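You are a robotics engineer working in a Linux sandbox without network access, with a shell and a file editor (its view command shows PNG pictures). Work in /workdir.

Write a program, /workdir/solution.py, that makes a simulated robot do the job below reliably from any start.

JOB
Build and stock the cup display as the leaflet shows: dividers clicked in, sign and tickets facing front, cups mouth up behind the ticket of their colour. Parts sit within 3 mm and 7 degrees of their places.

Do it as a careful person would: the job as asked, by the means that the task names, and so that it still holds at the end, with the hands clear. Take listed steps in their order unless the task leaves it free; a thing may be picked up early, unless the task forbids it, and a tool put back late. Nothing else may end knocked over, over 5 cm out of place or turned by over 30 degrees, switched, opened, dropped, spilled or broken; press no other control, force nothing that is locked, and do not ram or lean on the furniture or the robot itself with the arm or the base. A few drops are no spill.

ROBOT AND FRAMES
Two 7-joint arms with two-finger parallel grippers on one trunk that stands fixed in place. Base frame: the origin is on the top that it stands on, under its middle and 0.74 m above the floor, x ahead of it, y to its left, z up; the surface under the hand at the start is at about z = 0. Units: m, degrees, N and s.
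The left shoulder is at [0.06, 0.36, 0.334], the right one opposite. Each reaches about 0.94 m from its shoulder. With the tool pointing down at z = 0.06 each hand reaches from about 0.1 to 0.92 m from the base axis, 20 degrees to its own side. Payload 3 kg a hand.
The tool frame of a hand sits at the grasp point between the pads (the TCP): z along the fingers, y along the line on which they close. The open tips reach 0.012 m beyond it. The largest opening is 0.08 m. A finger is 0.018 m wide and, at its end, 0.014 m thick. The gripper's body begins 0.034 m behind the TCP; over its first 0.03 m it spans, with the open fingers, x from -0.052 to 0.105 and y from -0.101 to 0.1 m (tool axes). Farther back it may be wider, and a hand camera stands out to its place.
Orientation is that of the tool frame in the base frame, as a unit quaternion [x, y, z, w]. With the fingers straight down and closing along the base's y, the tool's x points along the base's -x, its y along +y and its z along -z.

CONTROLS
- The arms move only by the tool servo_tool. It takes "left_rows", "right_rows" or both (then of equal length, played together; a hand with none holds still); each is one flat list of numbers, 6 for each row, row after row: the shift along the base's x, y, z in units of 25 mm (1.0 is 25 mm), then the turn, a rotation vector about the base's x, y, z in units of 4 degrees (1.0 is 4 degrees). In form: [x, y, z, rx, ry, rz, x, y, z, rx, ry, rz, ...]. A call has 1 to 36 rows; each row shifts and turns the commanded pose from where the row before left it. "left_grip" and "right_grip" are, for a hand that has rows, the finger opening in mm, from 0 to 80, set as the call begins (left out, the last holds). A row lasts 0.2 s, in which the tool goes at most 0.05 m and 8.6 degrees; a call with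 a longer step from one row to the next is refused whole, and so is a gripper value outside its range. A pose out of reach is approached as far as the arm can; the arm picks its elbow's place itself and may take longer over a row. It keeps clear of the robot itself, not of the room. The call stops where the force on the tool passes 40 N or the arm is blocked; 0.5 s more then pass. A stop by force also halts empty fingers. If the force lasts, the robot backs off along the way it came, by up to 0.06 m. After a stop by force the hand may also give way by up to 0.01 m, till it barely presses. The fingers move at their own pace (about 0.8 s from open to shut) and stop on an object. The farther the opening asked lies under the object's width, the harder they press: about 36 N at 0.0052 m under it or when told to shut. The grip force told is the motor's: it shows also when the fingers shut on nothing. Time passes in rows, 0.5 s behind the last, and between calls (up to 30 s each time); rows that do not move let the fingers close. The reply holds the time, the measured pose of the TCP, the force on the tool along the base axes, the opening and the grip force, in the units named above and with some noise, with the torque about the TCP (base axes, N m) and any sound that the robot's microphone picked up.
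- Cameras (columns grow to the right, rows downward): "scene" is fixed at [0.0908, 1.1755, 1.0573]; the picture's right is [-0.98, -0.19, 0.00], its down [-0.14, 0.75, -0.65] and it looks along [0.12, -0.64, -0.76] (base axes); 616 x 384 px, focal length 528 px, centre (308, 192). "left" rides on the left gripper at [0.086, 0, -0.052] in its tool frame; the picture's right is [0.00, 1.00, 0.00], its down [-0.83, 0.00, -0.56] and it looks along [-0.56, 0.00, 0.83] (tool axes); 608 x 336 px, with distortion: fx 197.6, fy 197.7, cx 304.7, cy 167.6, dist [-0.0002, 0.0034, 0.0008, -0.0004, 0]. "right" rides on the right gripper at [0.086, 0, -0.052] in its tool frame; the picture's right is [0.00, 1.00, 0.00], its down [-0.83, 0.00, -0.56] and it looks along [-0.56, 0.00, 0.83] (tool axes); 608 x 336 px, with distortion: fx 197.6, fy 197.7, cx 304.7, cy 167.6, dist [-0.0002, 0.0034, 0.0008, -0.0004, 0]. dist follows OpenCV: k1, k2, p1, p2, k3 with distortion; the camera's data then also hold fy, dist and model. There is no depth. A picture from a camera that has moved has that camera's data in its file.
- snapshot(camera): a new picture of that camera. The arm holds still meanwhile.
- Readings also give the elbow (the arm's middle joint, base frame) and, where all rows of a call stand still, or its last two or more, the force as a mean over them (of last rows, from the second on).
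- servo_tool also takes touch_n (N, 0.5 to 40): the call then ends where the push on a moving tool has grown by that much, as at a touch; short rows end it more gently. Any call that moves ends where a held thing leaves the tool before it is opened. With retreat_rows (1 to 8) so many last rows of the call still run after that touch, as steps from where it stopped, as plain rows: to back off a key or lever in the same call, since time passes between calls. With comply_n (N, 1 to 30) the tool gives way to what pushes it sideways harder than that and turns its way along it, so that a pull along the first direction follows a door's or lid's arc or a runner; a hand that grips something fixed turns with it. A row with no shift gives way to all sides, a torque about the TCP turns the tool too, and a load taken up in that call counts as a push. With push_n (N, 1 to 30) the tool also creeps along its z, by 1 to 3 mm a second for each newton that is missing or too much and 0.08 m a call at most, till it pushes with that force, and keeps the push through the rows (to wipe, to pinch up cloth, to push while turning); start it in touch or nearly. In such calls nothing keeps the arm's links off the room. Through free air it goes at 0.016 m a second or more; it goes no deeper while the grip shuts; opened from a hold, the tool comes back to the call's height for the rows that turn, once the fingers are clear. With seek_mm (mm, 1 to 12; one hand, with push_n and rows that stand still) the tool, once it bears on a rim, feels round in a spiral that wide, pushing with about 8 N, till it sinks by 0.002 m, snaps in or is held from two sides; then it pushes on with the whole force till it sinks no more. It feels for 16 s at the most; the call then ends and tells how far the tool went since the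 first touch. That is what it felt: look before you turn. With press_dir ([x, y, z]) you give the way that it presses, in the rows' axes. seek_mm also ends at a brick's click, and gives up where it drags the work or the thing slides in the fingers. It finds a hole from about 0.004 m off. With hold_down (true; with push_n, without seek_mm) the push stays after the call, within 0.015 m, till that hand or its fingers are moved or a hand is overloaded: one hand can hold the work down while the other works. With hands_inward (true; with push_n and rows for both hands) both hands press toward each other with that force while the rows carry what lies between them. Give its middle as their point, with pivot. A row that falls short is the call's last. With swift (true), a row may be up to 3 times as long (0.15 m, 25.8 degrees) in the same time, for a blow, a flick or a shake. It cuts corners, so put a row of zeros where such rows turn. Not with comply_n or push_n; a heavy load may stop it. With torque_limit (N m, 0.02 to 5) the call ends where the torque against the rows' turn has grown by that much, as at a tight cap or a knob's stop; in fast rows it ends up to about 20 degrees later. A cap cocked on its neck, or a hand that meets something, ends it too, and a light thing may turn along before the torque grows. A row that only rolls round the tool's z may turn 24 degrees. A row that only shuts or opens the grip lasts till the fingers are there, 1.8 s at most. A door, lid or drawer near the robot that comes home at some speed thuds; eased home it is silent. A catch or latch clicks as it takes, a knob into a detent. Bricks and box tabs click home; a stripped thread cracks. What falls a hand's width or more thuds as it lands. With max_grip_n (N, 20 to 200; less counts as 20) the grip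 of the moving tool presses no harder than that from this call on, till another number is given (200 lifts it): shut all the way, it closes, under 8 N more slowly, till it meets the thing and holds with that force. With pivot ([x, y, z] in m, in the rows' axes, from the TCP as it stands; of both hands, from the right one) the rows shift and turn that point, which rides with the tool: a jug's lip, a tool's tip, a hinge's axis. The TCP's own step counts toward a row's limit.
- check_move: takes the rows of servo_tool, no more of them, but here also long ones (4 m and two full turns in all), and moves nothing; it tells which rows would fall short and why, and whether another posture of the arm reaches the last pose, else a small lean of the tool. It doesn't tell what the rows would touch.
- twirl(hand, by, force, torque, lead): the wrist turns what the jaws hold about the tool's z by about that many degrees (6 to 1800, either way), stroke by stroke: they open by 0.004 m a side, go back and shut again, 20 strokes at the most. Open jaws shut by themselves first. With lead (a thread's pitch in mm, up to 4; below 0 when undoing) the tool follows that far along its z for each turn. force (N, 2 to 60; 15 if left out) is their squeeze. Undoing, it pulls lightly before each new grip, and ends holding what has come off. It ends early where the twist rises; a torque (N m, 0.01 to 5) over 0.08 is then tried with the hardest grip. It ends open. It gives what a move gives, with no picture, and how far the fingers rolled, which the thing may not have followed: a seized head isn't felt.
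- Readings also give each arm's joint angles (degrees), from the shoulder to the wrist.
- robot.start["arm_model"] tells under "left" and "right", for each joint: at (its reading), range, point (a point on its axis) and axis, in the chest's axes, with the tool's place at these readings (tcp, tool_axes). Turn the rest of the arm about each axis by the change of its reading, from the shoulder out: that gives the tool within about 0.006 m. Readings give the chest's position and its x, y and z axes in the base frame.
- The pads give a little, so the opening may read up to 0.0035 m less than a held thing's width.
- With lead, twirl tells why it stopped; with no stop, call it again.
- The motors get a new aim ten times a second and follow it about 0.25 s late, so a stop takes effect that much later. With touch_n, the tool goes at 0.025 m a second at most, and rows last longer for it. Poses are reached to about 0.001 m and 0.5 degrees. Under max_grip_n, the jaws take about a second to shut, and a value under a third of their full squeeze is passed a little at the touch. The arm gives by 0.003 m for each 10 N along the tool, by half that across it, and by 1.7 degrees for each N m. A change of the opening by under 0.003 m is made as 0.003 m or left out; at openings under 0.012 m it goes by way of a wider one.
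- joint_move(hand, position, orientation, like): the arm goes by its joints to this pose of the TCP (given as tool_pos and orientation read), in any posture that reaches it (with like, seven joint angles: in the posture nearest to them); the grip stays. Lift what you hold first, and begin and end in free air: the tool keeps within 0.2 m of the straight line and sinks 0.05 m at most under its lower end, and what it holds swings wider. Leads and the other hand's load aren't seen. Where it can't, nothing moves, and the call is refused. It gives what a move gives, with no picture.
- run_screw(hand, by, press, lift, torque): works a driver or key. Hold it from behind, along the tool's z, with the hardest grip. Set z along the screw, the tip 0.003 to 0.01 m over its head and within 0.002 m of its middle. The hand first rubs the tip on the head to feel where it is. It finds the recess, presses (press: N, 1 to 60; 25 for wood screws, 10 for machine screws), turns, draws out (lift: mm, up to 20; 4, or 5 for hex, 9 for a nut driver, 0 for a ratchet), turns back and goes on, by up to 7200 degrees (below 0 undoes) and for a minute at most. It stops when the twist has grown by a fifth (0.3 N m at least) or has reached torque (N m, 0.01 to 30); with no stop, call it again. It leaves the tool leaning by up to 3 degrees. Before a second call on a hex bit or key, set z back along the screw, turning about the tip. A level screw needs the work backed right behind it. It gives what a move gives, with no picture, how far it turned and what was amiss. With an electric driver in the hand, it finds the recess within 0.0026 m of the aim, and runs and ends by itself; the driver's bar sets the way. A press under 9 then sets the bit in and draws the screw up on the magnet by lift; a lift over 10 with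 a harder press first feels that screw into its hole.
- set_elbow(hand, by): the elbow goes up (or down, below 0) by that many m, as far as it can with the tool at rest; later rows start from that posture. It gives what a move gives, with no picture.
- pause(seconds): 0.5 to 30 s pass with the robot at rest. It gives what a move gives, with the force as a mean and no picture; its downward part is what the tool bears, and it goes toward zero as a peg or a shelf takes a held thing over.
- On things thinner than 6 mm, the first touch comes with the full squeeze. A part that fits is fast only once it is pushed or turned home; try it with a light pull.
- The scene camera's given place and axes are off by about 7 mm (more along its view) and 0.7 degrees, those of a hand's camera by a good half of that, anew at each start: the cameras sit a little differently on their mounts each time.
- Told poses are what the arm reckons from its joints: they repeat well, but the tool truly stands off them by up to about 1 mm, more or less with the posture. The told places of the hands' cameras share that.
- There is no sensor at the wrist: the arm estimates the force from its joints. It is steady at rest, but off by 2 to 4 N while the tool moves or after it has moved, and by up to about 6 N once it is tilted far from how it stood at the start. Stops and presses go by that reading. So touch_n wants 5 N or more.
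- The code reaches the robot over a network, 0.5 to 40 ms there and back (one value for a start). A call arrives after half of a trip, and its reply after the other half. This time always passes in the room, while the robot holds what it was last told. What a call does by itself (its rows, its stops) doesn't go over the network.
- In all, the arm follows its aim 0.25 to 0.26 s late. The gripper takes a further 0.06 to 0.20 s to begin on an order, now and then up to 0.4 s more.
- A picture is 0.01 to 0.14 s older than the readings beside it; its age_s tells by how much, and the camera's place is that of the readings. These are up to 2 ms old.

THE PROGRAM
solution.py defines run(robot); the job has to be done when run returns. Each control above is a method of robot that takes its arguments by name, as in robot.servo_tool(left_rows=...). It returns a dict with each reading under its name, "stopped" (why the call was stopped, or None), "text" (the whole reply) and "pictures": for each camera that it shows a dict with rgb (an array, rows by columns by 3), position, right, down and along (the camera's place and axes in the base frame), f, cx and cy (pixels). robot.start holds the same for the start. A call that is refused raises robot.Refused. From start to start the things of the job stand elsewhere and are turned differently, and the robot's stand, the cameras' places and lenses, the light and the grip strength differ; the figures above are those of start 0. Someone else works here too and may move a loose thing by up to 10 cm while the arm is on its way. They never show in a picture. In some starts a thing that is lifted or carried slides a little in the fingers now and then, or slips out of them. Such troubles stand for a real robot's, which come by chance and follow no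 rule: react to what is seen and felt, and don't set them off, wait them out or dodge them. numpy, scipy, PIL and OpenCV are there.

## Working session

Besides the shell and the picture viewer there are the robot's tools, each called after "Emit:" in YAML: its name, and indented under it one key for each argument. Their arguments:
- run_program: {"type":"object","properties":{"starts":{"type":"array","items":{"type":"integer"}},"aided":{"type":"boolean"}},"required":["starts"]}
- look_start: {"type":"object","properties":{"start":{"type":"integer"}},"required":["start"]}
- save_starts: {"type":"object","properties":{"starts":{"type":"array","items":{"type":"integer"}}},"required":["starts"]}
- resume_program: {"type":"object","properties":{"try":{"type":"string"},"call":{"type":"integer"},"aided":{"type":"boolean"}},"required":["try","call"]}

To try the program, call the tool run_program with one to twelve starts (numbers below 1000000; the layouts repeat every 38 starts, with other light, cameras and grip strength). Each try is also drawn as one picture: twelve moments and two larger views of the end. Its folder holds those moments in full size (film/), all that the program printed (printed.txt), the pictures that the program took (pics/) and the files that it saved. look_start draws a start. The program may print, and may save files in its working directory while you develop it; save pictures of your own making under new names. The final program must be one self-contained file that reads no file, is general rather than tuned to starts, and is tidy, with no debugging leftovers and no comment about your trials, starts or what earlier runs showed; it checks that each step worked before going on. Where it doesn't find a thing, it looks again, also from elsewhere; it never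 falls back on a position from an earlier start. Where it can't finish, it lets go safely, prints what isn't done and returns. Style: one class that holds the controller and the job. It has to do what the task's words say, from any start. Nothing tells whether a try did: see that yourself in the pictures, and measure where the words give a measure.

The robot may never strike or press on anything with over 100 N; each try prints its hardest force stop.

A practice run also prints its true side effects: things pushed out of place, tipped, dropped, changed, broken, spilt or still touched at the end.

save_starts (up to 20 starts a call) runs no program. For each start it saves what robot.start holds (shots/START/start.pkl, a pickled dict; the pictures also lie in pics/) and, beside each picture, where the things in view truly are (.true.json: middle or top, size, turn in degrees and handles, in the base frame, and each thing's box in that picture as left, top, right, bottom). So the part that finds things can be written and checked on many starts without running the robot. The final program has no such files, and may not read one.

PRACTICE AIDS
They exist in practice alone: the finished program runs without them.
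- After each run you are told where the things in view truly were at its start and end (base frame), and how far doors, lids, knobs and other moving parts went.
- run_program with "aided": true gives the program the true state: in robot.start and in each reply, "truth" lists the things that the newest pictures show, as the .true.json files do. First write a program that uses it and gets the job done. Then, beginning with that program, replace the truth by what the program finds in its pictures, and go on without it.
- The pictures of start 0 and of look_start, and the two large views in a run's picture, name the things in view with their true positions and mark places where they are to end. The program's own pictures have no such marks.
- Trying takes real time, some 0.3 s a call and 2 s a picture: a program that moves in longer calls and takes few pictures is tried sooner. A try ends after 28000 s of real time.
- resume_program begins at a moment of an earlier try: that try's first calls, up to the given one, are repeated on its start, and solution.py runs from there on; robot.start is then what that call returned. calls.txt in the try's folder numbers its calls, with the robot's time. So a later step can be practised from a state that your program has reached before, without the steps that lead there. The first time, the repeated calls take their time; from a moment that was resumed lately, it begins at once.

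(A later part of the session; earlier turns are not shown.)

```bash
cd /workdir && cat src/a_geom.py src/b_model.py src/c_grasp.py
```

```text
"""Builds and stocks the paper cup display with two arms and their hand cameras.

Poses are 4 x 4 matrices in the base frame, lengths are in metres. A flat part's own frame has
x along its length, y out of its printed face and z up.
"""
import contextlib
import copy
import functools
import itertools
from types import SimpleNamespace

import cv2
import numpy as np
from scipy import fft, ndimage
from scipy.spatial.transform import Rotation

MM = 0.001
FAR = 0.03
HANDS = ("left", "right")
OTHER = {"left": "right", "right": "left"}


# ---------------------------------------------------------------- poses

def frame(position=(0, 0, 0), rotation=np.eye(3)):
    pose = np.eye(4)
    pose[:3, :3], pose[:3, 3] = rotation, position
    return pose


def shift(x=0.0, y=0.0, z=0.0):
    return frame((x, y, z))


def turn(axis, degrees):
    return frame(rotation=Rotation.from_euler(axis, degrees, degrees=True).as_matrix())


def planar(x, y, yaw, z=0.0):
    return shift(x, y, z) @ turn("z", yaw)


def yaw_of(pose):
    return np.degrees(np.arctan2(pose[1, 0], pose[0, 0]))


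def inverse(pose):
    return frame(-pose[:3, :3].T @ pose[:3, 3], pose[:3, :3].T)


def apply(pose, points):
    return np.asarray(points) @ pose[:3, :3].T + pose[:3, 3]


def step_between(start, end):
    """The shift and the rotation vector (degrees) that lead from one pose to another."""
    spin = Rotation.from_matrix(end[:3, :3] @ start[:3, :3].T).as_rotvec(degrees=True)
    return end[:3, 3] - start[:3, 3], spin


def nudged(pose, change):
    """The pose shifted and turned (radians) along its own axes."""
    return pose @ frame(change[:3], Rotation.from_rotvec(change[3:6]).as_matrix())


def dot(a, b):
    return (a * b).sum(-1)


def cross(a, b):
    return a[..., (1, 2, 0)] * b[..., (2, 0, 1)] - a[..., (2, 0, 1)] * b[..., (1, 2, 0)]


def norm(a):
    return np.sqrt(dot(a, a))


def unit(a):
    return a / np.maximum(norm(a), 1e-12)[..., None]


DOWN = turn("y", 180)
FLIPS = [np.eye(4), *(turn(axis, 180) for axis in "xyz")]


# ---------------------------------------------------------------- the arms

# Modified Denavit-Hartenberg rows (a, d, twist in quarter turns) of the right arm, which the left mirrors.
LINKS = ((0, 0.333, 0), (0, 0, -1), (0, 0.316, 1), (0.0825, 0, 1),
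         (-0.0825, 0.384, -1), (0, 0, 1), (0.088, 0, 1), (0, 0.207, 0))
ARM_BASE = np.array([0.06, -0.36, 0.001])
MIRROR = {"right": np.ones(3), "left": np.array([1.0, -1.0, 1.0])}
HAND_MOUNT = np.radians(225)
READING_SIGN = np.array([1, 1, 1, -1, 1, -1, 1])
READING_ZERO = np.array([0, 0, 0, 0, 0, 180, 45])
JOINT_LOW = np.radians([-164, -99, -164, -174, -164, 1, -164])
JOINT_HIGH = np.radians([164, 99, 164, -6, 164, 213, 164])
JOINT_LEVER = np.array([0.8, 0.8, 0.5, 0.5, 0.25, 0.25, 0.15])
RAISED = np.radians([0, -25, 0, -115, 0, 90, 45])

# Spheres that fill the links: link, centre in its frame, radius.
LINK_SPHERES = np.array([
    (0, 0, -.08, 0, .06), (0, 0, -.03, 0, .06), (0, 0, 0, -.12, .06), (0, 0, 0, -.17, .06),
    (0, 0, -.025, -.07, .06), (1, 0, 0, .03, .06), (1, 0, 0, .08, .06), (1, 0, -.12, 0, .06),
    (1, 0, -.17, 0, .06), (1, 0, -.07, .025, .06), (2, 0, 0, -.06, .05), (2, 0, 0, -.1, .06),
    (2, .08, .06, 0, .055), (2, .08, .02, 0, .055), (2, .04, .03, -.035, .055), (3, 0, 0, .02, .055),
    (3, 0, 0, .06, .055), (3, -.08, .095, 0, .06), (3, -.08, .06, 0, .055), (3, -.04, .035, .03, .055),
    (4, 0, .055, 0, .052), (4, 0, .075, 0, .052), (4, 0, 0, -.22, .06), (4, 0, .05, -.18, .05),
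    (4, 0, .075, -.14, .035), (4, 0, .082, -.11, .033), (4, 0, .087, -.08, .033), (4, 0, .09, -.05, .035),
    (5, 0, 0, 0, .055), (5, .088, .035, 0, .05), (5, .088, -.01, 0, .05), (5, .045, 0, 0, .05),
    (6, 0, 0, .08, .048), (6, .045, .045, .083, .028)])
SPHERE_LINK = LINK_SPHERES[:, 0].astype(int)

# Spheres that fill the gripper's body, its side box and the camera: centre in the tool frame, radius.
BODY_SPHERES = np.array(
    [(0, y, z, .021) for y in np.linspace(-.081, .081, 9) for z in (-.055, -.082)]
    + [(x, y, -.044, .010) for y in np.linspace(-.088, .088, 13) for x in (-.008, .008)]
    + [(-.040, y, z, .014) for y in np.linspace(-.034, .034, 5) for z in (-.049, -.066)]
    + [(x, y, -.045, .006) for x in (-.014, .014) for y in (-.096, .096)]
    + [(-.048, y, -.043, .005) for y in (-.039, .039)]
    + [(.090, y, -.058, .021) for y in (-.004, .004)]
    + [(0, 0, -.09, .033), (.04, 0, -.077, .012), (.06, 0, -.069, .012)])

# Spheres that fill one finger, measured from its pad.
FINGER_SPHERES = np.array(
    [(x, y, .008, .004) for x in (-.005, .005) for y in (.004, .010)]
    + [(x, y, z, r) for x in (-.002, .002) for y, z, r in (
        (.007, .002, .007), (.007, -.004, .007), (.0105, -.014, .008), (.014, -.022, .009), (.018, -.03, .01))])


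def hand_spheres(opening):
    finger = FINGER_SPHERES + (0, opening / 2, 0, 0)
    return np.vstack([BODY_SPHERES, finger, finger * (1, -1, 1, 1)])


LINK_OFFSETS = np.array([turn("x", 90 * twist) @ shift(a, 0, d) for a, d, twist in LINKS])


def link_frames(hand, joints):
    """Axes and origins of the seven links and the tool for each row of joint angles."""
    angles = np.c_[np.atleast_2d(joints), np.full(np.size(joints) // 7, -HAND_MOUNT)].T[..., None]
    cos, sin, mirror = np.cos(angles), np.sin(angles), MIRROR[hand]
    poses = np.repeat(LINK_OFFSETS[:, None], angles.shape[1], 1)
    x, y = LINK_OFFSETS[:, None, :, 0], LINK_OFFSETS[:, None, :, 1]
    poses[..., 0], poses[..., 1] = cos * x + sin * y, cos * y - sin * x
    for link in range(1, 8):
        poses[link] = poses[link - 1] @ poses[link]
    poses = poses.swapaxes(0, 1)
    axes = poses[..., :3, :3] * mirror[:, None]
    axes[:, -1] *= mirror
    return axes, (poses[..., :3, 3] + ARM_BASE) * mirror


def tool_pose(hand, joints):
    axes, origins = link_frames(hand, joints)
    return frame(origins[0, -1], axes[0, -1])


def arm_spheres(hand, joints, on_tool):
    """Centres (posture, sphere, 3) and radii of the links' spheres and of those riding on the tool."""
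    axes, origins = link_frames(hand, joints)
    links = origins[:, SPHERE_LINK] + np.einsum("nkij,kj->nki", axes[:, SPHERE_LINK], LINK_SPHERES[:, 1:4])
    riding = origins[:, -1:] + on_tool[:, :3] @ axes[:, -1].transpose(0, 2, 1)
    return np.concatenate([links, riding], 1), np.r_[LINK_SPHERES[:, 4], on_tool[:, 3]]


def limit_gap(joints):
    return np.minimum(joints - JOINT_LOW, JOINT_HIGH - joints).min(-1)


def postures(hand, pose, count=140):
    """Joint angles that reach the tool pose, solved in closed form for a range of last joint angles."""
    mirror = MIRROR[hand]
    position, axes = pose[:3, 3] * mirror, pose[:3, :3] * mirror[:, None] * mirror
    q7 = np.linspace(JOINT_LOW[6], JOINT_HIGH[6], count)
    roll = (q7 - HAND_MOUNT)[:, None]
    x6, y6 = np.cos(roll) * axes[:, 0] - np.sin(roll) * axes[:, 1], -axes[:, 2]
    y5 = -cross(x6, y6)
    to_shoulder = ARM_BASE + (0, 0, 0.333) - position - 0.207 * y6 + 0.088 * x6
    upper, fore = np.hypot(0.316, 0.0825), np.hypot(0.384, 0.0825)
    along_x, along_y = dot(to_shoulder, x6), dot(to_shoulder, y6)
    with np.errstate(invalid="ignore"):
        q4 = np.arccos((upper ** 2 + fore ** 2 - dot(to_shoulder, to_shoulder)) / (2 * upper * fore))
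        q4 -= np.pi + np.arctan2(0.0825, 0.316) + np.arctan2(0.0825, 0.384)
        c4, s4 = np.cos(q4), np.sin(q4)
        side = np.sign(0.0825 - 0.0825 * c4 - 0.316 * s4)
        spread = np.arccos((0.0825 * s4 - 0.316 * c4 - 0.384) / np.hypot(along_x, along_y))
    found = []
    for wrist, shoulder in itertools.product((1, -1), repeat=2):
        q6 = (np.arctan2(along_x, along_y) + wrist * spread + 0.5) % (2 * np.pi) - 0.5
        c6, s6 = np.cos(q6)[:, None], np.sin(q6)[:, None]
        x5, z5 = c6 * x6 - s6 * y6, s6 * x6 + c6 * y6
        q5 = np.arctan2(-dot(to_shoulder, y5) * side, dot(to_shoulder, x5) * side)
        x4 = np.cos(q5)[:, None] * x5 - np.sin(q5)[:, None] * y5
        x3, z3 = c4[:, None] * x4 - s4[:, None] * z5, s4[:, None] * x4 + c4[:, None] * z5
        q2 = shoulder * np.arccos(np.clip(z3[:, 2], -1, 1))
        q1 = np.arctan2(shoulder * z3[:, 1], shoulder * z3[:, 0])
        z2 = np.stack([-np.sin(q1), np.cos(q1), 0 * q1], 1)
        q3 = np.arctan2(dot(x3, z2), dot(x3, cross(z2, z3)))
        found.append(np.stack([q1, q2, q3, q4, q5, q6, q7], 1))
    found = np.vstack(found)
    return found[limit_gap(found) > 0.02]


def follow(hand, joints, goal, steps=2):
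    """Where each posture ends when its tool goes straight to the goal, and whether it gets there."""
    joints = np.array(joints, ndmin=2)
    sign = MIRROR[hand][1]
    for left in [*range(steps, 0, -1), 1, 1]:
        axes, origins = link_frames(hand, joints)
        spin = cross(axes[:, -1].swapaxes(1, 2), goal[:3, :3].T).sum(1) / 2
        error = np.hstack([goal[:3, 3] - origins[:, -1], 0.3 * spin])
        pivots = sign * axes[:, :7, :, 2]
        jacobian = np.concatenate([cross(pivots, origins[:, -1:] - origins[:, :7]), 0.3 * pivots], 2)
        damped = jacobian.transpose(0, 2, 1) @ jacobian + 1e-4 * np.eye(6)
        joints = joints + (jacobian @ np.linalg.solve(damped, error[..., None] / left))[..., 0]
    return joints, norm(error) < 0.5 * MM


# ---------------------------------------------------------------- distances

def solid(pose, half, rounding=0.0):
    """A box whose upright edges may be rounded, as one row of numbers that ends with its bounds."""
    extent = np.abs(pose[:3, :3]) @ half
    return np.r_[inverse(pose)[:3].ravel(), half, rounding, pose[:3, 3] - extent, pose[:3, 3] + extent]


def post(x, y, bottom, top, radius):
    return solid(shift(x, y, (bottom + top) / 2), (radius, radius, (top - bottom) / 2), radius)


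def solid_gaps(centres, radii, solids):
    """The gap between each sphere and the nearest solid, up to FAR."""
    solids, flat = np.asarray(solids), centres.reshape(-1, 3)
    sizes = np.broadcast_to(radii, centres.shape[:-1]).ravel()
    near = np.ones((len(flat), len(solids)), bool)
    for axis in range(3):
        along = flat[:, axis, None]
        near &= (along + (sizes + FAR)[:, None] > solids[:, 16 + axis])
        near &= (along - (sizes + FAR)[:, None] < solids[:, 19 + axis])
    sphere, which = np.nonzero(near)
    rows = solids[which]
    to_local, rounding = rows[:, :12].reshape(-1, 3, 4), rows[:, 15]
    local = np.einsum("nij,nj->ni", to_local[..., :3], flat[sphere]) + to_local[..., 3]
    x, y, z = (np.abs(local) - rows[:, 12:15]).T
    x, y = x + rounding, y + rounding
    level = np.hypot(np.maximum(x, 0), np.maximum(y, 0)) + np.minimum(np.maximum(x, y), 0) - rounding
    distance = np.hypot(np.maximum(level, 0), np.maximum(z, 0)) + np.minimum(np.maximum(level, z), 0)
    gaps = np.full(len(flat), FAR)
    np.minimum.at(gaps, sphere, distance - sizes[sphere])
    return gaps.reshape(centres.shape[:-1])


def sphere_gaps(centres, radii, others, other_radii):
    """The least gap between two sets of spheres, for each posture."""
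    centres, others = centres.astype(np.float32), others.astype(np.float32)
    squares = dot(centres, centres)[..., None] + dot(others, others)[..., None, :]
    squares -= 2 * centres @ np.swapaxes(others, -1, -2)
    gaps = np.sqrt(np.maximum(squares, 0)) - (radii[:, None] + other_radii).astype(np.float32)
    return gaps.min((-1, -2), initial=FAR)


# ---------------------------------------------------------------- the room and the kit

TABLE = solid(shift(0.4, 0, -0.5), (2, 2, 0.5))
WALLS = [solid(shift(1.33, 0, 0), (0.5, 2, 2)), solid(shift(-0.95, 0, 0), (0.5, 2, 2)),
         solid(shift(0, 1.5, 0), (2, 0.45, 2)), solid(shift(0, -1.5, 0), (2, 0.45, 2))]
BENCH = (0.05, -0.6), (0.66, 0.9)
NOT_YET_SEEN = [solid(shift(0.4, 0, 0), (2, 2, 0.16)), solid(shift(1.08, 0, 0), (0.5, 2, 0.28))]
LOW_THINGS = solid(shift(0.4, 0, 0), (2, 2, 0.055))
# The arms' feet and the mast between them, with the berth that the arms keep from them.
ROBOT_SOLIDS = np.array(
    [post(0.06, y, -0.1, 0.16, 0.104) for y in (-0.36, 0.36)]
    + [solid(shift(-0.03, y, 0), (0.09, 0.12, 0.145), 0.03) for y in (-0.36, 0.36)]
    + [post(0, 0, -0.1, 0.07, 0.053), solid(shift(-0.016, 0, 0.087), (0.099, 0.032, 0.023)),
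       solid(shift(0, 0, 0.1) @ turn("y", -12.5) @ shift(z=0.5), (0.03, 0.03, 0.5), 0.03)])
ARM_MARGIN = 0.015
TRAVEL_MARGIN = 0.015

SIZE = {"divider": np.array([140, 4, 46]) * MM, "stop": np.array([52, 5, 50]) * MM,
        "ticket": np.array([52, 5, 36]) * MM, "sign": np.array([220, 4, 150]) * MM,
        "cup": np.array([58, 58, 60]) * MM}
SEAT, SLOT_DEPTH = 6 * MM, 13 * MM
LANES = {"red": 70 * MM, "yellow": 0.0, "green": -70 * MM}
DIVIDER_ROWS = np.array([-105, -35, 35, 105]) * MM
SLOT_ROW = {"ticket": -98 * MM, "stop": -76 * MM, "sign": 81 * MM}
CUP_ROWS = (-35 * MM, 35 * MM)
KIT = {"divider": 4, "stop": 3, "ticket": 3, "cup": 6, "sign": 1}
RACK_SLOTS = {kind: [shift(x * MM, y * MM, 5 * MM + SIZE[kind][2] / 2) for x in (-68, 0, 68)]
              for kind, y in (("ticket", 24), ("stop", -24))}
LIFT = {"divider": 0.07, "stop": 0.06, "ticket": 0.06, "cup": 0.08, "sign": 0.08}
REST_HEIGHT = {"divider": 4 * MM, "stop": 2.5 * MM, "ticket": 2.5 * MM}
USUAL_TILT = {"divider": 6, "stop": 18, "ticket": 18, "cup": 35, "sign": 4}
BACK_OFF = 0.07
ENTRY_PITCH = {"divider": 6.5, "stop": 6.5, "ticket": 6.5, "sign": 4.5}
ENTRY_INSET, RIM_TOUCH = 3.5 * MM, 4 * MM
PROBES = np.array([0, 1.2, -1.2, 2.4, -2.4, 0.6, -0.6, 1.8, -1.8, 3.4, -3.4]) * MM
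WAGS = np.array([0, 1.4, -1.4, 2.4, -2.4]) * MM
TOLERANCE = {"cup": 1.9 * MM, "ticket": 5 * MM, "sign": 2.6 * MM}
ATTEMPTS = 6

# What each kind of thing fills, as boxes in its own frame: centre, half size and rounding in mm.
SHAPES = {
    "divider": [((0, 0, 0), (70, 2, 23), 0), ((0, 0, -17), (70, 6, 6), 0)],
    "stop": [((0, 0, 0), (26, 2.5, 25), 0)],
    "ticket": [((0, 0, 0), (26, 2.5, 18), 0)],
    "sign": [((0, 0, 0), (110, 2, 75), 0)],
    "cup": [((0, 0, 0), (29, 29, 30), 29)],
    "tray": [((0, 0, 3), (75, 123, 3), 0), ((-88.5, 0, 10), (18.5, 123, 10), 0),
             ((81.5, 0, 10), (11.5, 123, 10), 0)],
    "rack": [((0, 0, 9), (104, 42, 9), 0)],
    "holder": [((0, 0, 9), (121, 25, 9), 0)],
}


def thing(kind, pose, colour=None, stand=None):
    return SimpleNamespace(kind=kind, pose=pose, colour=colour, place=None, stand=stand, home=pose)


def places_in(tray):
    """Where the leaflet puts each part, in the order of its steps."""
    spots = [("divider", None, 0, y, 0) for y in DIVIDER_ROWS]
    spots += [("stop", None, SLOT_ROW["stop"], y, 90) for y in LANES.values()]
    spots += [("ticket", colour, SLOT_ROW["ticket"], y, 90) for colour, y in LANES.items()]
    spots += [("cup", colour, x, y, 0) for x in CUP_ROWS for colour, y in LANES.items()]
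    spots += [("sign", None, SLOT_ROW["sign"], 0, 90)]
    return [SimpleNamespace(kind=kind, colour=colour, lane=y, slotted=kind != "cup", item=None,
                            pose=tray @ planar(x, y, yaw, SEAT + SIZE[kind][2] / 2))
            for kind, colour, x, y, yaw in spots]


def pitched(kind, side, along, across, sink, pitch, wag=0.0):
    """A part's pose in the frame of its place, one lower corner leading and `sink` below the slot's lip."""
    corner = SIZE[kind] / 2 * (side, 0, -1)
    return (frame(corner + (side * along, across, SLOT_DEPTH)) @ turn("y", side * pitch)
            @ shift(z=-sink) @ turn("z", np.degrees(wag / SIZE[kind][0])) @ frame(-corner))


def slot_offsets(kind, side, pose):
    """The `along`, `across` and `sink` of a pitched pose."""
    corner = SIZE[kind] / 2 * (side, 0, -1)
    offset = apply(pose, corner) - corner
    sink = (SLOT_DEPTH - offset[2]) / pose[2, 2]
    crossing = offset + sink * pose[:3, 2]
    return side * crossing[0], crossing[1], sink


def solids_of(item):
    return [solid(item.pose @ frame(np.array(centre) * MM), np.array(half) * MM, rounding * MM)
            for centre, half, rounding in SHAPES[item.kind]]


def leaflet_solid(foot):
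    return solid(foot @ turn("x", 28) @ shift(0, -0.08, 0.155), (0.22, 0.085, 0.16))


def part_spheres(kind, pose):
    """Spheres that fill a part."""
    if kind == "rack":
        grid = [(x, y, 0.012) for x in np.linspace(-0.095, 0.095, 15) for y in (-0.033, 0.033)]
        return np.c_[apply(pose, grid), np.full(len(grid), 0.011)]
    if kind == "cup":
        return np.c_[apply(pose, [(0, 0, -0.006), (0, 0, 0.012)]), (0.03, 0.032)]
    length, _, height = SIZE[kind] / 2 - 5 * MM
    xs, zs = (np.linspace(-half, half, int(half / 0.011) + 2) for half in (length, height))
    grid = [(x, 0, z) for x in xs for z in zs]
    return np.c_[apply(pose, grid), np.full(len(grid), 7 * MM)]


CAMERA = shift(0.086, 0, -0.052) @ turn("y", -34.2) @ turn("z", 90)


# ---------------------------------------------------------------- grasps

def grasp(pose, width, spare, cost, sides=(1, -1), drop=0.0, release=8 * MM, force=200):
    """A tool pose in the part's frame. Either of `sides` may lead into a slot, to be let go `drop` above its seat."""
    return SimpleNamespace(pose=pose, width=width, opening=width + spare, release=width + release,
                           wide=min(width + 30 * MM, 0.078), cost=cost, sides=sides, drop=drop, force=force)


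def usable(kind, holds):
    """The grasps in which the gripper's body keeps off the part, cheapest first."""
    body = solids_of(thing(kind, np.eye(4)))
    return sorted((hold for hold in holds
                   if solid_gaps(apply(hold.pose, BODY_SPHERES[:, :3]), BODY_SPHERES[:, 3], body).min() > 4 * MM),
                  key=lambda hold: hold.cost)


@functools.cache
def grasps_from_above(kind):
    """Grasps of an upright part. Long parts are taken near one end, so that they do not pivot on their leading corner."""
    length, thickness, height = SIZE[kind]
    found = []
    if kind == "cup":
        for lean, heading, depth, flip in itertools.product((0, 15, -15, 30, -30), range(15, 360, 30), (7, 0), (0, 180)):
            wall = turn("z", heading) @ shift(0, 27 * MM, height / 2 - 1 * MM) @ turn("x", -8) @ shift(z=-depth * MM)
            pose = wall @ turn("y", lean) @ turn("z", flip) @ DOWN
            found.append(grasp(pose, 3 * MM, 12 * MM, abs(lean) / 25 + 0.8 * (depth < 7), release=10 * MM, force=20))
        return usable(kind, found)
    depths = {"divider": (9, 2), "stop": (7,), "ticket": (5,), "sign": (15,)}[kind]
    offsets = {"divider": (25, 15, 40), "sign": (70, 55)}.get(kind, (0, 12))
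    for lean, offset, side, depth, spare, flip in itertools.product(
            (0, 12, -12, 24, -24, 36, -36), offsets, (1, -1), depths, (16, 9), (0, 180)):
        if offset or side > 0:
            pose = shift(side * offset * MM, 0, height / 2 - depth * MM) @ turn("y", lean) @ turn("z", flip)
            cost = abs(lean) / 40 + 0.6 * offsets.index(offset) + 0.8 * (depth < depths[0]) + 0.5 * (spare < 16)
            found.append(grasp(pose @ DOWN, thickness, spare * MM, cost, (side,) if offsets[0] else (1, -1)))
    if kind in ("stop", "ticket"):
        for lean, offset, above, spare, flip in itertools.product(
                (0, 10, -10, 15, -15, 20, -20, 25, -25, 30, -30, 35, -35), (0, 4, -4), (-1, 2.5), (12, 2), (90, -90)):
            pose = shift(0, offset * MM, height / 2 + above * MM) @ turn("x", lean) @ turn("z", flip)
            cost = 0.4 + abs(lean) / 40 + abs(offset) / 8 + 0.5 * (above > 0) + 0.2 * (spare < 12)
            found.append(grasp(pose @ DOWN, length, spare * MM, cost, drop=6 * MM, release=3 * MM, force=30))
    return usable(kind, found)


def grasps_when_fallen(item):
    """Grasps of a flat part that lies on its face, by two edges. One that leans lets the part swing."""
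    length, thickness, height = SIZE[item.kind]
    ground = inverse(item.pose) @ planar(*item.pose[:2, 3], yaw_of(item.pose), item.pose[2, 3] - REST_HEIGHT[item.kind])
    ways = [(height, shift(x=offset * MM), abs(offset) / 20) for offset in (0, 15, -15, 30, -30, 42, -42)
            if abs(offset) * MM < length / 2 - 9 * MM]
    ways += [(length, shift(y=offset * MM) @ turn("z", 90), abs(offset) / 20) for offset in (0, 9, -9) if length < 0.07]
    found = []
    for (width, spot, cost), lean, spare, flip in itertools.product(ways, (0, 10, -10), (14, 7), (0, 180)):
        tips = 12.5 * MM * np.cos(np.radians(lean)) + 9 * MM * np.sin(np.radians(abs(lean)))
        pose = ground @ spot @ shift(z=tips) @ turn("y", lean) @ turn("z", flip) @ DOWN
        found.append(grasp(pose, width, spare * MM, cost + 3 * bool(lean) + (spare < 14)))
    return usable(item.kind, found)


def fingertip_on(end, hold):
    """The tool pose, turned as in the grasp, at which one shut finger rests on the middle of a divider's top."""
    axes = (end @ hold.pose)[:3, :3]
    tip = (np.clip(-0.05 * axes[2, 0], -9 * MM, 9 * MM), 7 * MM, 12 * MM)
    return frame(apply(end, SIZE["divider"] / 2 * UP) - axes @ tip, axes)


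def alike(kind, pose):
    """The poses in which a part looks the same."""
    return [pose @ turn("z", angle) for angle in range(0, 360, 30)] if kind == "cup" else [pose]


def upright(item):
    return item.pose[2, 2] > 0.7


def hands_apart(first, second):
    """Whether one hand can come to its grasp and the other can leave its own without their touching."""
    def swept(hold, opening, backs):
        spheres = hand_spheres(opening)
        spheres[:len(BODY_SPHERES), 3] += 5 * MM
        return (np.vstack([apply(hold.pose @ shift(z=-back), spheres[:, :3]) for back in backs]),
                np.tile(spheres[:, 3], len(backs)))

    backs = (0, 0.015, 0.035)
    return min(sphere_gaps(*swept(first, first.width, (0,)), *swept(second, second.wide, backs)),
               sphere_gaps(*swept(first, first.opening, backs), *swept(second, second.width, (0,)))) > 5 * MM


def meeting_poses(giver, first, second):
    """Poses of a part in the air at which both tools point down and toward each other."""
    giving, taking = first.pose[:3, 2], second.pose[:3, 2]
    toward = (0, -1 if giver == "left" else 1, 0)
    facing = Rotation.align_vectors([toward, (0, 0, -1)], [unit(giving - taking), unit(giving + taking + 1e-3)])[0]
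    for swing, heading in itertools.product((20, -10, 50), (0, 30, -30)):
        yield planar(0.38, 0, heading, 0.36) @ turn("y", -swing) @ frame(rotation=facing.as_matrix())
```

```bash
cd /workdir && cat src/d_sight.py
```

```text
# ---------------------------------------------------------------- pictures

def view_of(hand, picture, tool, mount, opening, riding):
    """A hand camera's picture in logarithms, with a mask of what the spheres riding on the tool leave free."""
    image = np.log(cv2.GaussianBlur(np.asarray(picture["rgb"], np.float32), (0, 0), 0.7) + 10)
    view = SimpleNamespace(hand=hand, tool=tool, pose=tool @ mount, image=image, opening=opening,
                           dist=picture.get("dist", np.zeros(5)),
                           focal=np.array([picture["f"], picture.get("fy", picture["f"])]),
                           centre=np.array([picture["cx"], picture["cy"]]))
    view.free = np.pad(np.ones(np.array(image.shape[:2]) - 6, np.uint8), 3)
    centres = apply(inverse(mount), riding[:, :3])
    for (column, row), depth, radius in zip(pixels_of(view, centres), centres[:, 2], riding[:, 3]):
        if depth > 0.03 and column > -500:
            cv2.circle(view.free, (round(column), round(row)), round(view.focal[0] * (radius + 4 * MM) / depth), 0, -1)
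    return view


def pixels_of(view, points):
    """Where points in the camera's own frame show in its picture; far outside it if they do not."""
    x, y, z = np.moveaxis(points, -1, 0)
    x, y = x / np.maximum(z, 1e-3), y / np.maximum(z, 1e-3)
    k1, k2, p1, p2, k3 = view.dist
    square = x * x + y * y
    radial = 1 + square * (k1 + square * (k2 + square * k3))
    bent = np.stack([x * radial + 2 * p1 * x * y + p2 * (square + 2 * x * x),
                     y * radial + 2 * p2 * x * y + p1 * (square + 2 * y * y)], -1)
    return np.where(((z > 0.01) & (square < 4))[..., None], view.centre + view.focal * bent, -1000)


def project(view, points):
    return pixels_of(view, apply(inverse(view.pose), points))


def sampled(image, pixels):
    grid = np.asarray(pixels, np.float32)
    values = cv2.remap(image, grid.reshape(len(grid), -1, 2), None, cv2.INTER_LINEAR)
    return values.reshape(grid.shape[:-1] + image.shape[2:])


# ---------------------------------------------------------------- how things look

# Mixtures of the logarithms of red, green and blue, in units of a contrast that is just plain to see.
LIGHT = np.array([0.5, 0.4, 0.1]) / 0.04
WARM = np.array([1.0, 0.0, -1.0]) / 0.06
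PAPER = np.array([0.3, 1.0, -0.3]) / 0.05
CLEAR = np.array([-1.0, 0.7, 0.3]) / 0.01
TINTS = {"red": np.array([10.0, -10.0, 0.0]), "yellow": np.array([3.0, 7.0, -10.0]), "green": np.array([-20.0, 20.0, 0.0])}
# The logarithms of red and of blue over green.
HUES = {"red": (1.1, -0.05), "yellow": (0.3, -1.15), "green": (-0.7, -0.4), None: (0.0, 0.0), "wood": (0.4, -0.5)}
X, Y, UP = np.eye(3)
# The parts of a row that describes one sample of an edge.
POINT, TANGENT, TOWARD, FACING, ALSO_FACING, TINT = (slice(first, first + 3) for first in range(0, 18, 3))


def edge(start, end, toward, tint, facing=UP, also_facing=None):
    """Samples of a line (mm) across which `tint` rises in the direction `toward`, to a camera on the side `facing`."""
    start, end = np.array(start, float), np.array(end, float)
    count = max(int(min(norm(end - start) / 2, 1.6 * norm(end - start) ** 0.5)), 1)
    points = start + (np.arange(count)[:, None] + 0.5) / count * (end - start)
    rest = np.r_[unit(end - start), toward, facing, facing if also_facing is None else also_facing, tint]
    return np.c_[points * MM, np.tile(rest, (count, 1))]


def outline(corners, tint):
    """Samples round a flat face within which `tint` is higher."""
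    normal = unit(cross(corners[1] - corners[0], corners[2] - corners[1]))
    return np.vstack([edge(start, end, cross(normal, unit(end - start)), tint, normal)
                      for start, end in zip(corners, np.roll(corners, -1, 0))])


def rectangle(x, y, z, half_x, half_y):
    return np.array([(x + a * half_x, y + b * half_y, z) for a, b in ((-1, -1), (1, -1), (1, 1), (-1, 1))], float)


def circle(radius, z):
    angles = np.linspace(0, 2 * np.pi, 48, endpoint=False)
    return np.c_[radius * np.cos(angles), radius * np.sin(angles), np.full(len(angles), z)]


def silhouette(profile, half, tint, above=-np.inf):
    """Samples of the edges of a plate with a convex (x, z) profile, each to be seen where just one of its faces is."""
    starts = np.insert(np.array(profile, float), 1, 0, 1)
    ends, lines = np.roll(starts, -1, 0), []
    normals = unit(cross(Y, ends - starts))
    for (start, end, normal, before), side in itertools.product(zip(starts, ends, normals, np.roll(normals, 1, 0)), (1, -1)):
        lines.append(edge(start - half * Y, start + half * Y, -normal - before, tint, side * normal, -side * before))
        lines += [edge(start + half * face, end + half * face, -normal - face, tint, side * normal, -side * face)
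                  for face in (Y, -Y)]
    lines = np.vstack(lines)
    return lines[lines[:, 2] > above * MM]


def ridge(start, end, z):
    """Samples along both sides of the bright top face of a thin upright plate."""
    return np.vstack([edge((start, 2.2 * side, z), (end, 2.2 * side, z), -side * Y, LIGHT) for side in (1, -1)])


def pad_edges(opening):
    """The edges of the dark finger pads, in the tool frame."""
    inner = opening / 2 / MM
    return np.vstack([line for side in (1, -1) for line in (
        edge((9, side * (inner + 9.05), -4), (9, side * (inner + 9.05), 8), side * Y, LIGHT / 4, X),
        edge((9, side * (inner + 1), 9.6), (9, side * (inner + 8), 9.6), UP, LIGHT / 4, X))])


def moved(edges, pose):
    turned = edges[:, 3:15].reshape(-1, 3) @ pose[:3, :3].T
    return np.c_[apply(pose, edges[:, POINT]), turned.reshape(-1, 12), edges[:, TINT]]


DIVIDER_PROFILE = [(-70, -23), (70, -23), (70, 7), (68.8, 13.1), (65.3, 18.3), (60.1, 21.8), (54, 23),
                   (-62, 23), (-67.5, 20.5), (-70, 15)]


def guise_of(item):
    """The name under which `looks` knows a thing as it is now."""
    name = f"{item.colour} ticket" if item.kind == "ticket" else item.kind
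    return name if upright(item) else f"lying {name}"


def block(half, bottom, top):
    return [(-half, bottom), (half, bottom), (half, top), (-half, top)]


@functools.cache
def looks(guise):
    """How a thing rests on the table, the level edges by which it is sought and those by which it is measured."""
    def known(rest, sought, edges=None, yaws=(0, 180), variants=(np.eye(4), turn("z", 180)), merit=0.6):
        return SimpleNamespace(rest=rest, sought=moved(sought, rest), edges=sought if edges is None else edges,
                               yaws=np.arange(*yaws, 0.2 / np.abs(sought[:, :2]).max()), variants=variants, merit=merit)

    if guise == "tray":
        slots = [rectangle(SLOT_ROW[card] / MM, lane / MM, 18.3, 2.3, 25.8)
                 for card in ("stop", "ticket") for lane in LANES.values()]
        slots.append(rectangle(SLOT_ROW["sign"] / MM, 0, 18.3, 2, 110.2))
        return known(np.eye(4), np.vstack([outline(slot, -LIGHT / 2) for slot in slots]), yaws=(-60, 60), variants=[np.eye(4)])
    if guise == "leaflet":
        corners = np.array([(-212, -30, 10), (-212, 0, 6), (212, 0, 6), (212, -30, 10)])
        foot = np.vstack([edge(start, end, cross(unit(end - start), UP), PAPER) for start, end in zip(corners, corners[1:])])
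        return known(np.eye(4), foot, yaws=(60, 120), variants=[np.eye(4)], merit=0.5)
    if guise == "cup":
        rim = np.vstack([outline(circle(29.6, 29.5), LIGHT), outline(circle(25.7, 29.5), -LIGHT)])
        return known(shift(z=0.03), rim, yaws=(0, 1), variants=[np.eye(4)], merit=0.5)
    if guise == "lying divider":
        face = np.array([(x, 6 if z < 0 else 2, z) for x, z in DIVIDER_PROFILE[::-1]])
        grooves = [edge((-68, 6 * side, -16), (68, 6 * side, -16), -UP, LIGHT, side * Y) for side in (1, -1)]
        foot = silhouette(block(70, -23, -16), 6, LIGHT)
        edges = np.vstack([*grooves, silhouette(DIVIDER_PROFILE, 2, LIGHT, -15), foot[foot[:, 2] < -16.5 * MM]])
        return known(shift(z=4 * MM) @ turn("x", 96), np.vstack([outline(face, LIGHT), grooves[0]]), edges, (0, 360))
    if guise == "divider":
        blade, top = silhouette(DIVIDER_PROFILE, 2, 3 * WARM, -15), ridge(-62, 56, 23)
        foot = silhouette(block(70, -23, -16), 6, 3 * WARM)
        return known(shift(z=0.023), top, np.vstack([top, blade[np.abs(blade[:, 3]) < 1], foot[foot[:, 4] != 0]]),
                     variants=[turn("z", flip) @ shift(x=along * MM) for flip in (0, 180) for along in (-7, 0, 7)])
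    if guise == "sign":
        band = outline(np.array([(110, 2, 2), (-110, 2, 2), (-110, 2, 75), (110, 2, 75)]), TINTS["red"])
        top = outline(rectangle(0, 0, 75, 110, 2.2), LIGHT)
        return known(shift(z=0.08), top, np.vstack([top, band]))
    if guise == "rack":
        return known(np.eye(4), outline(rectangle(0, 0, 12, 104, 42), WARM / 2), silhouette(block(104, 0, 18), 42, WARM), merit=0.5)
    colour, _, kind = guise.removeprefix("lying ").rpartition(" ")
    length, thickness, height = SIZE[kind] / MM / 2
    profile = block(length, -height, height)
    if not guise.startswith("lying"):
        return known(shift(z=height * MM), silhouette(profile, thickness, TINTS.get(colour, -2 * WARM), 14 - height))
    tint = TINTS.get(colour, CLEAR)
    return known(shift(z=thickness * MM) @ turn("x", 90), outline(np.array([(x, thickness, z) for x, z in profile[::-1]]), tint),
                 silhouette(profile, thickness, tint), variants=[np.eye(4)])


# ---------------------------------------------------------------- finding and fitting

def slopes(views, grid, height, tint):
    """The views' mean direction in which a tint rises on a level plane, as complex numbers no longer than one."""
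    total, weights = 0, 1e-3
    for view in views:
        points = apply(inverse(view.pose), np.dstack([*grid, np.full_like(grid[0], height)])).astype(np.float32)
        pixels = pixels_of(view, points)
        level = sampled(view.image @ np.float32(tint), pixels)
        slope = (cv2.Sobel(level, -1, 0, 1) + 1j * cv2.Sobel(level, -1, 1, 0)) / 8
        weight = sampled(view.free, pixels) * (view.pose[2, 3] - height) ** 2 / dot(points, points) ** 2 / 10
        total, weights = total + weight * slope / np.hypot(np.abs(slope), 1), weights + weight
    return total / np.maximum(weights, 0.5)


def candidates(views, edges, low, high, yaws, count):
    """The likeliest planar poses of some level edges between two corners, each with its score."""
    cell = 2 * MM
    rim = int(np.abs(edges[:, :2]).max() * 1.2 / cell) + 2
    shape = [fft.next_fast_len(int((b - a) / cell) + 2 * rim + 1) for a, b in zip(low, high)]
    grid = np.array(low, np.float32)[:, None, None] + (np.indices(shape, np.float32) - rim) * cell
    edges = edges[np.abs(edges[:, 5]) < 0.2]
    layers, layer_of = np.unique(np.c_[np.round(edges[:, 2] / cell) * cell, np.abs(edges[:, TINT])], axis=0, return_inverse=True)
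    layers = [edges[layer_of.ravel() == index] for index in range(len(layers))]
    spectra = [fft.fft2(slopes(views, grid, layer[:, 2].mean(), layer[0, TINT]).astype(np.complex64)) for layer in layers]
    best, best_yaw = np.zeros(shape), np.zeros(shape)
    for yaw in yaws:
        product = 0
        for layer, spectrum in zip(layers, spectra):
            turned, stamp = moved(layer, turn("z", yaw)), np.zeros(shape, np.complex64)
            rising = unit(turned[:, 6:8]) @ (1, 1j) * np.sign(layer[:, TINT] @ layer[0, TINT])
            np.add.at(stamp, tuple(np.round(turned[:, :2] / cell).astype(int).T), rising)
            product = product + spectrum * fft.fft2(stamp).conj()
        score = fft.ifft2(product).real / len(edges)
        best_yaw[score > best], best = yaw, np.maximum(best, score)
    inside = (grid[0] >= low[0]) & (grid[0] <= high[0]) & (grid[1] >= low[1]) & (grid[1] <= high[1])
    peaks = np.argwhere(inside & (best > 0) & (best == ndimage.maximum_filter(best * inside, 9)))
    peaks = sorted(map(tuple, peaks), key=lambda peak: -best[peak])[:count]
    return [(best[peak], planar(grid[0][peak], grid[1][peak], best_yaw[peak])) for peak in peaks]


def match(view, edges, pose, reach, masked=True):
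    """The edge samples in sight and, for each, the pixel within `reach` metres at which the picture shows it."""
    placed = moved(edges, pose)
    sight = view.pose[:3, 3] - placed[:, POINT]
    pixels = project(view, placed[:, POINT])
    ahead = project(view, placed[:, POINT] + 1e-4 * placed[:, TANGENT]) - pixels
    inward = project(view, placed[:, POINT] + 1e-4 * placed[:, TOWARD]) - pixels
    seen = np.minimum(dot(placed[:, FACING], sight), dot(placed[:, ALSO_FACING], sight)) > 0
    seen &= (sampled(view.free | (not masked), pixels) > 0) & (norm(ahead) > 3e-5 * view.focal[0] / norm(sight))
    if not seen.any():
        return None
    pixels, ahead, edges, sight = pixels[seen], unit(ahead[seen]), edges[seen], sight[seen]
    normals = ahead[:, ::-1] * (1, -1)
    normals *= np.sign(dot(normals, inward[seen]))[:, None]
    spread = np.clip(reach * view.focal[0] / norm(sight), 1.2, 12)[:, None]
    steps = np.arange(-np.ceil(spread.max()) - 1.5, np.ceil(spread.max()) + 1.6, 0.5)
    lines = pixels[:, None] + steps[:, None] * normals[:, None]
    profile = dot(sum(sampled(view.image, lines + aside * ahead[:, None]) for aside in (-1.2, 0, 1.2)) / 3, edges[:, None, TINT])
    slope, steps = (profile[:, 3:] - profile[:, :-3]) / 1.5, (steps[3:] + steps[:-3]) / 2
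    before, peak, after, steps = slope[:, :-2], slope[:, 1:-1], slope[:, 2:], steps[1:-1]
    merit = np.where((peak >= before) & (peak > after) & (np.abs(steps) <= spread + 0.3),
                     np.sqrt(np.maximum(peak, 0)) * np.exp(-(steps / spread) ** 2 / 2), 0)
    best = np.arange(len(merit)), merit.argmax(1)
    offset = steps[best[1]] + 0.25 * (before - after)[best] / np.minimum((before + after - 2 * peak)[best], -1e-6)
    strength = np.where(merit[best] > 0, np.maximum(peak[best], 0), 0)
    offset = np.where(strength > 0, offset, 0)
    return SimpleNamespace(view=view, points=edges[:, POINT], pixels=pixels + offset[:, None] * normals, normals=normals,
                           weight=strength ** 2 / (strength ** 2 + 0.5), offset=offset, seen=seen)


def misfit(found, pose):
    """How far (pixels) the matched samples lie off, and how that changes as the thing or the camera is nudged."""
    view = found.view
    relative = inverse(view.pose) @ pose
    points = apply(relative, found.points)
    pull = np.c_[found.normals, -dot(found.normals, points[:, :2]) / points[:, 2]] * view.focal[0] / points[:, 2:]
    own = pull @ relative[:3, :3]
    return (dot(found.pixels - pixels_of(view, points), found.normals),
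            np.c_[own, cross(found.points, own)], -np.c_[pull, cross(points, pull)])


def robust_step(rows, errors, weights, stiffness, start, noise):
    """The change that best removes the errors, heedless of outliers, against springs that are stretched by `start`."""
    change = np.zeros(rows.shape[1])
    for scale in (4, 2, 1, 1, 1):
        trust = weights / (1 + ((errors - rows @ change) / (scale * noise)) ** 2) ** 2
        change = np.linalg.solve(rows.T * trust @ rows + np.diag(stiffness), rows.T * trust @ errors - stiffness * start)
    return change


def sliding(pose):
    """The nudges with which a thing slides and turns on a level top."""
    x, y, z = pose[:3, :3]
    return np.array([np.r_[x, 0, 0, 0], np.r_[y, 0, 0, 0], np.r_[0, 0, 0, z * 10]]).T


def freedom_of(guise, pose):
    """The nudges that a thing at rest allows: a cup need not turn, and the sign may lean in its holder."""
    if guise == "cup":
        return sliding(pose)[:, :2]
    return np.c_[sliding(pose), (0, 0, 0, 8, 0, 0)] if guise == "sign" else sliding(pose)


def fitted(views, edges, pose, freedom=None, reaches=(3, 2, 1.5), leeway=5 * MM):
    """The pose near the given one at which the edges fit the views best."""
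    freedom = sliding(pose) if freedom is None else freedom
    total = np.zeros(freedom.shape[1])
    for reach in reaches:
        matches = [found for view in views if (found := match(view, edges, pose, reach * MM))]
        if matches:
            errors, rows, _ = (np.concatenate(part) for part in zip(*(misfit(found, pose) for found in matches)))
            weights = np.concatenate([found.weight for found in matches])
            change = robust_step(rows @ freedom, errors, weights, np.full(len(total), leeway ** -2), total, 0.8)
            pose, total = nudged(pose, freedom @ change), total + change
    return pose


def support(views, edges, pose):
    """The share of the edges in sight that the views bear out, and how much evidence that is."""
    matches = [found for view in views if (found := match(view, edges, pose, 1.5 * MM))]
    nearness = [norm(found.view.pose[:3, 3] - pose[:3, 3]) ** -4 for found in matches]
    shown = sum(near * (found.weight * (np.abs(found.offset) < 1.3)).sum() for near, found in zip(nearness, matches))
    return shown / max(sum(near * len(found.weight) for near, found in zip(nearness, matches)), 1e-9), shown


def align_by_pads(views):
    """Corrects one camera's views roughly, by the finger pads, which stay put in the mean of its pictures."""
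    mean, edges = copy.copy(views[0]), pad_edges(views[0].opening)
    mean.image, mean.free, mean.pose = sum(view.image for view in views) / len(views), mean.free | 1, CAMERA
    fits = [fitted([mean], edges, frame(CAMERA[:3, :3] @ offset * MM), np.eye(6)[:, :3], (4, 3, 1.5))
            for offset in itertools.product((0, -5, 5), (0, -5, 5), (0, -7, 7, -14, 14))]
    tool = max(fits, key=lambda fit: support([mean], edges, fit)[0])
    for view in views:
        view.pose = view.tool @ inverse(tool) @ CAMERA


def calibrated(views, tray):
    """How each camera sits on its hand, from the pads and the tray together, and the tray's pose."""
    mounts = {hand: next((inverse(view.tool) @ view.pose for view in views if view.hand == hand), CAMERA)
              for hand in HANDS}
    stiffness, total = np.r_[np.full(3, 0.05), np.tile(np.repeat((6 * MM, 0.006), 3), 2)] ** -2, np.zeros(15)
    for reach in (5, 4, 3, 2, 2, 1.5):
        blocks = [np.zeros((0, 17))]
        for view in views:
            targets = [(match(view, pad_edges(view.opening), view.tool, 1.5 * MM, masked=False), view.tool,
                        4 / sum(other.hand == view.hand for other in views), 0)]
            if norm(view.pose[:2, 3] - tray[:2, 3]) < 0.3:
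                targets.append((match(view, looks("tray").edges, tray, reach * MM), tray, 0.1, 1))
            for found, pose, weight, free in targets:
                if found:
                    errors, own, camera = misfit(found, pose)
                    blocks.append(np.c_[errors, weight * found.weight, free * own @ sliding(pose),
                                        camera * (view.hand == "left"), camera * (view.hand == "right")])
        table = np.vstack(blocks)
        change = robust_step(table[:, 2:], table[:, 0], table[:, 1], stiffness, total, 0.5 * reach)
        total, tray = total + change, nudged(tray, sliding(tray) @ change[:3])
        mounts = {hand: nudged(mounts[hand], part) for hand, part in zip(HANDS, change[3:].reshape(2, 6))}
        for view in views:
            view.pose = view.tool @ mounts[view.hand]
    return mounts, tray


def measured(views, guise, pose, reaches=(3, 2, 1.5)):
    """The pose near the given one that fits a thing best, with its support."""
    pose = fitted(views, looks(guise).edges, pose, freedom_of(guise, pose), reaches)
    share, evidence = support(views, looks(guise).edges, pose)
    return SimpleNamespace(pose=pose, share=share, evidence=evidence)


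def sightings(views, guise, low, high, count, ground=0.0, merit=None):
    """The fits, best first, of the things of one guise that the views show between two corners of a level top."""
    model, found, up = looks(guise), [], shift(z=ground)
    merit = merit or model.merit
    for score, pose in candidates(views, moved(model.sought, up), low, high, model.yaws, count):
        if score > merit - 0.25:
            fit = max((measured(views, guise, up @ pose @ model.rest @ variant, (4, 3, 2, 1.5)) for variant in model.variants),
                      key=lambda fit: fit.evidence)
            fit.merit = (score + fit.share) / 2
            found.append(fit)
    return sorted((fit for fit in found if fit.merit > merit), key=lambda fit: -fit.merit)


def fallen_sightings(views, name, spot, radius):
    """The fits, best first, of a part that has come to rest near a spot, on the table or the tray, level or askew."""
    kind, found = name.split()[-1], []
    guises = [name, f"lying {name}"] if kind in REST_HEIGHT else [name]
    tilts = [np.eye(4), *(turn(axis, sign * USUAL_TILT[kind]) for axis in "xy" for sign in (1, -1))]
    for guise, ground in itertools.product(guises, (0, SEAT, SEAT + SLOT_DEPTH)):
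        edges = looks(guise).edges
        for level in sightings(views, guise, spot - radius, spot + radius, 5, ground, 0.3):
            found.append(SimpleNamespace(pose=level.pose, merit=level.share))
            for tilt in tilts:
                pose = fitted(views, edges, level.pose @ tilt, np.diag([1, 1, 1, 25, 25, 25]), (6, 4, 3, 2, 1.5))
                found.append(SimpleNamespace(pose=pose, merit=support(views, edges, pose)[0] - 0.06))
    return sorted(found, key=lambda fit: -fit.merit)


def hues_at(views, points, normals):
    """The logarithms of red and of blue over green, against the table's grey, wherever the views show the points."""
    found = [np.zeros((0, 2))]
    for view in views:
        pixels = project(view, points)
        seen = (dot(unit(view.pose[:3, 3] - points), normals) > 0.25) & (sampled(view.free, pixels) > 0)
        colours = sampled(view.image, pixels)[seen] - np.median(view.image[::8, ::8], (0, 1))
        found.append(colours[:, ::2] - colours[:, 1:2])
    return np.vstack(found)


def colour_of(views, pose):
    """The colour that a cup's wall mostly shows, if any."""
    points = np.vstack([circle(27, 20), circle(25.5, 10)]) * MM
    hues = hues_at(views, apply(pose, points), (unit(points * (1, 1, 0)) - 0.14 * UP) @ pose[:3, :3].T)
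    nearest = norm(hues[:, None] - np.array(list(HUES.values()))).argmin(1)
    votes = np.bincount(nearest, minlength=len(HUES))[:len(LANES)]
    return list(HUES)[votes.argmax()] if votes.max() > 0.25 * len(hues) else None


def label_out(views, pose):
    """Of the poses in which a ticket has the same outline, the one that puts its white label where the views show it."""
    label = np.array([(x, 2.5, z) for x in range(-20, 2, 3) for z in (-3, 1, 5, 9)]) * MM

    def whiteness(pose):
        return np.sign(0.45 - norm(hues_at(views, apply(pose, label), pose[:3, 1]))).sum()

    return max((pose @ flip for flip in FLIPS if (pose @ flip)[2, 2] > -0.7), key=lambda pose: whiteness(pose) + pose[2, 2])


def columns_over(views, low, high):
    """The x, y and height of what looks brown or red from wherever it is seen, between two corners of the table."""
    axes = [np.arange(a, b, 0.02) for a, b in zip(low, high)] + [np.arange(0.01, 0.2, 0.015)]
    points = np.stack(np.meshgrid(*axes, indexing="ij"), -1).reshape(-1, len(axes[2]), 3)
    hits, misses = 0, 0
    for view in views:
        warmth = view.image[..., 0] - view.image[..., 1]
        warm = cv2.dilate(np.uint8(warmth - np.median(warmth) > 0.2), np.ones((13, 13), np.uint8))
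        pixels = project(view, points)
        seen = sampled(view.free, pixels) * (norm(points - view.pose[:3, 3]) < 0.5)
        hits, misses = hits + seen * sampled(warm, pixels), misses + seen * sampled(1 - warm, pixels)
    filled = (hits > 1) & (misses == 0)
    return np.c_[points[:, 0, :2], (filled * points[..., 2]).max(1)][filled[:, 0]]


def looking_at(x, y, azimuth=0, lean=12, distance=0.38):
    """The tool pose from which the hand's camera looks down at a spot on the table."""
    return planar(x, y, azimuth) @ turn("y", -lean) @ shift(z=distance) @ turn("y", 34) @ DOWN @ frame(-CAMERA[:3, 3])
```

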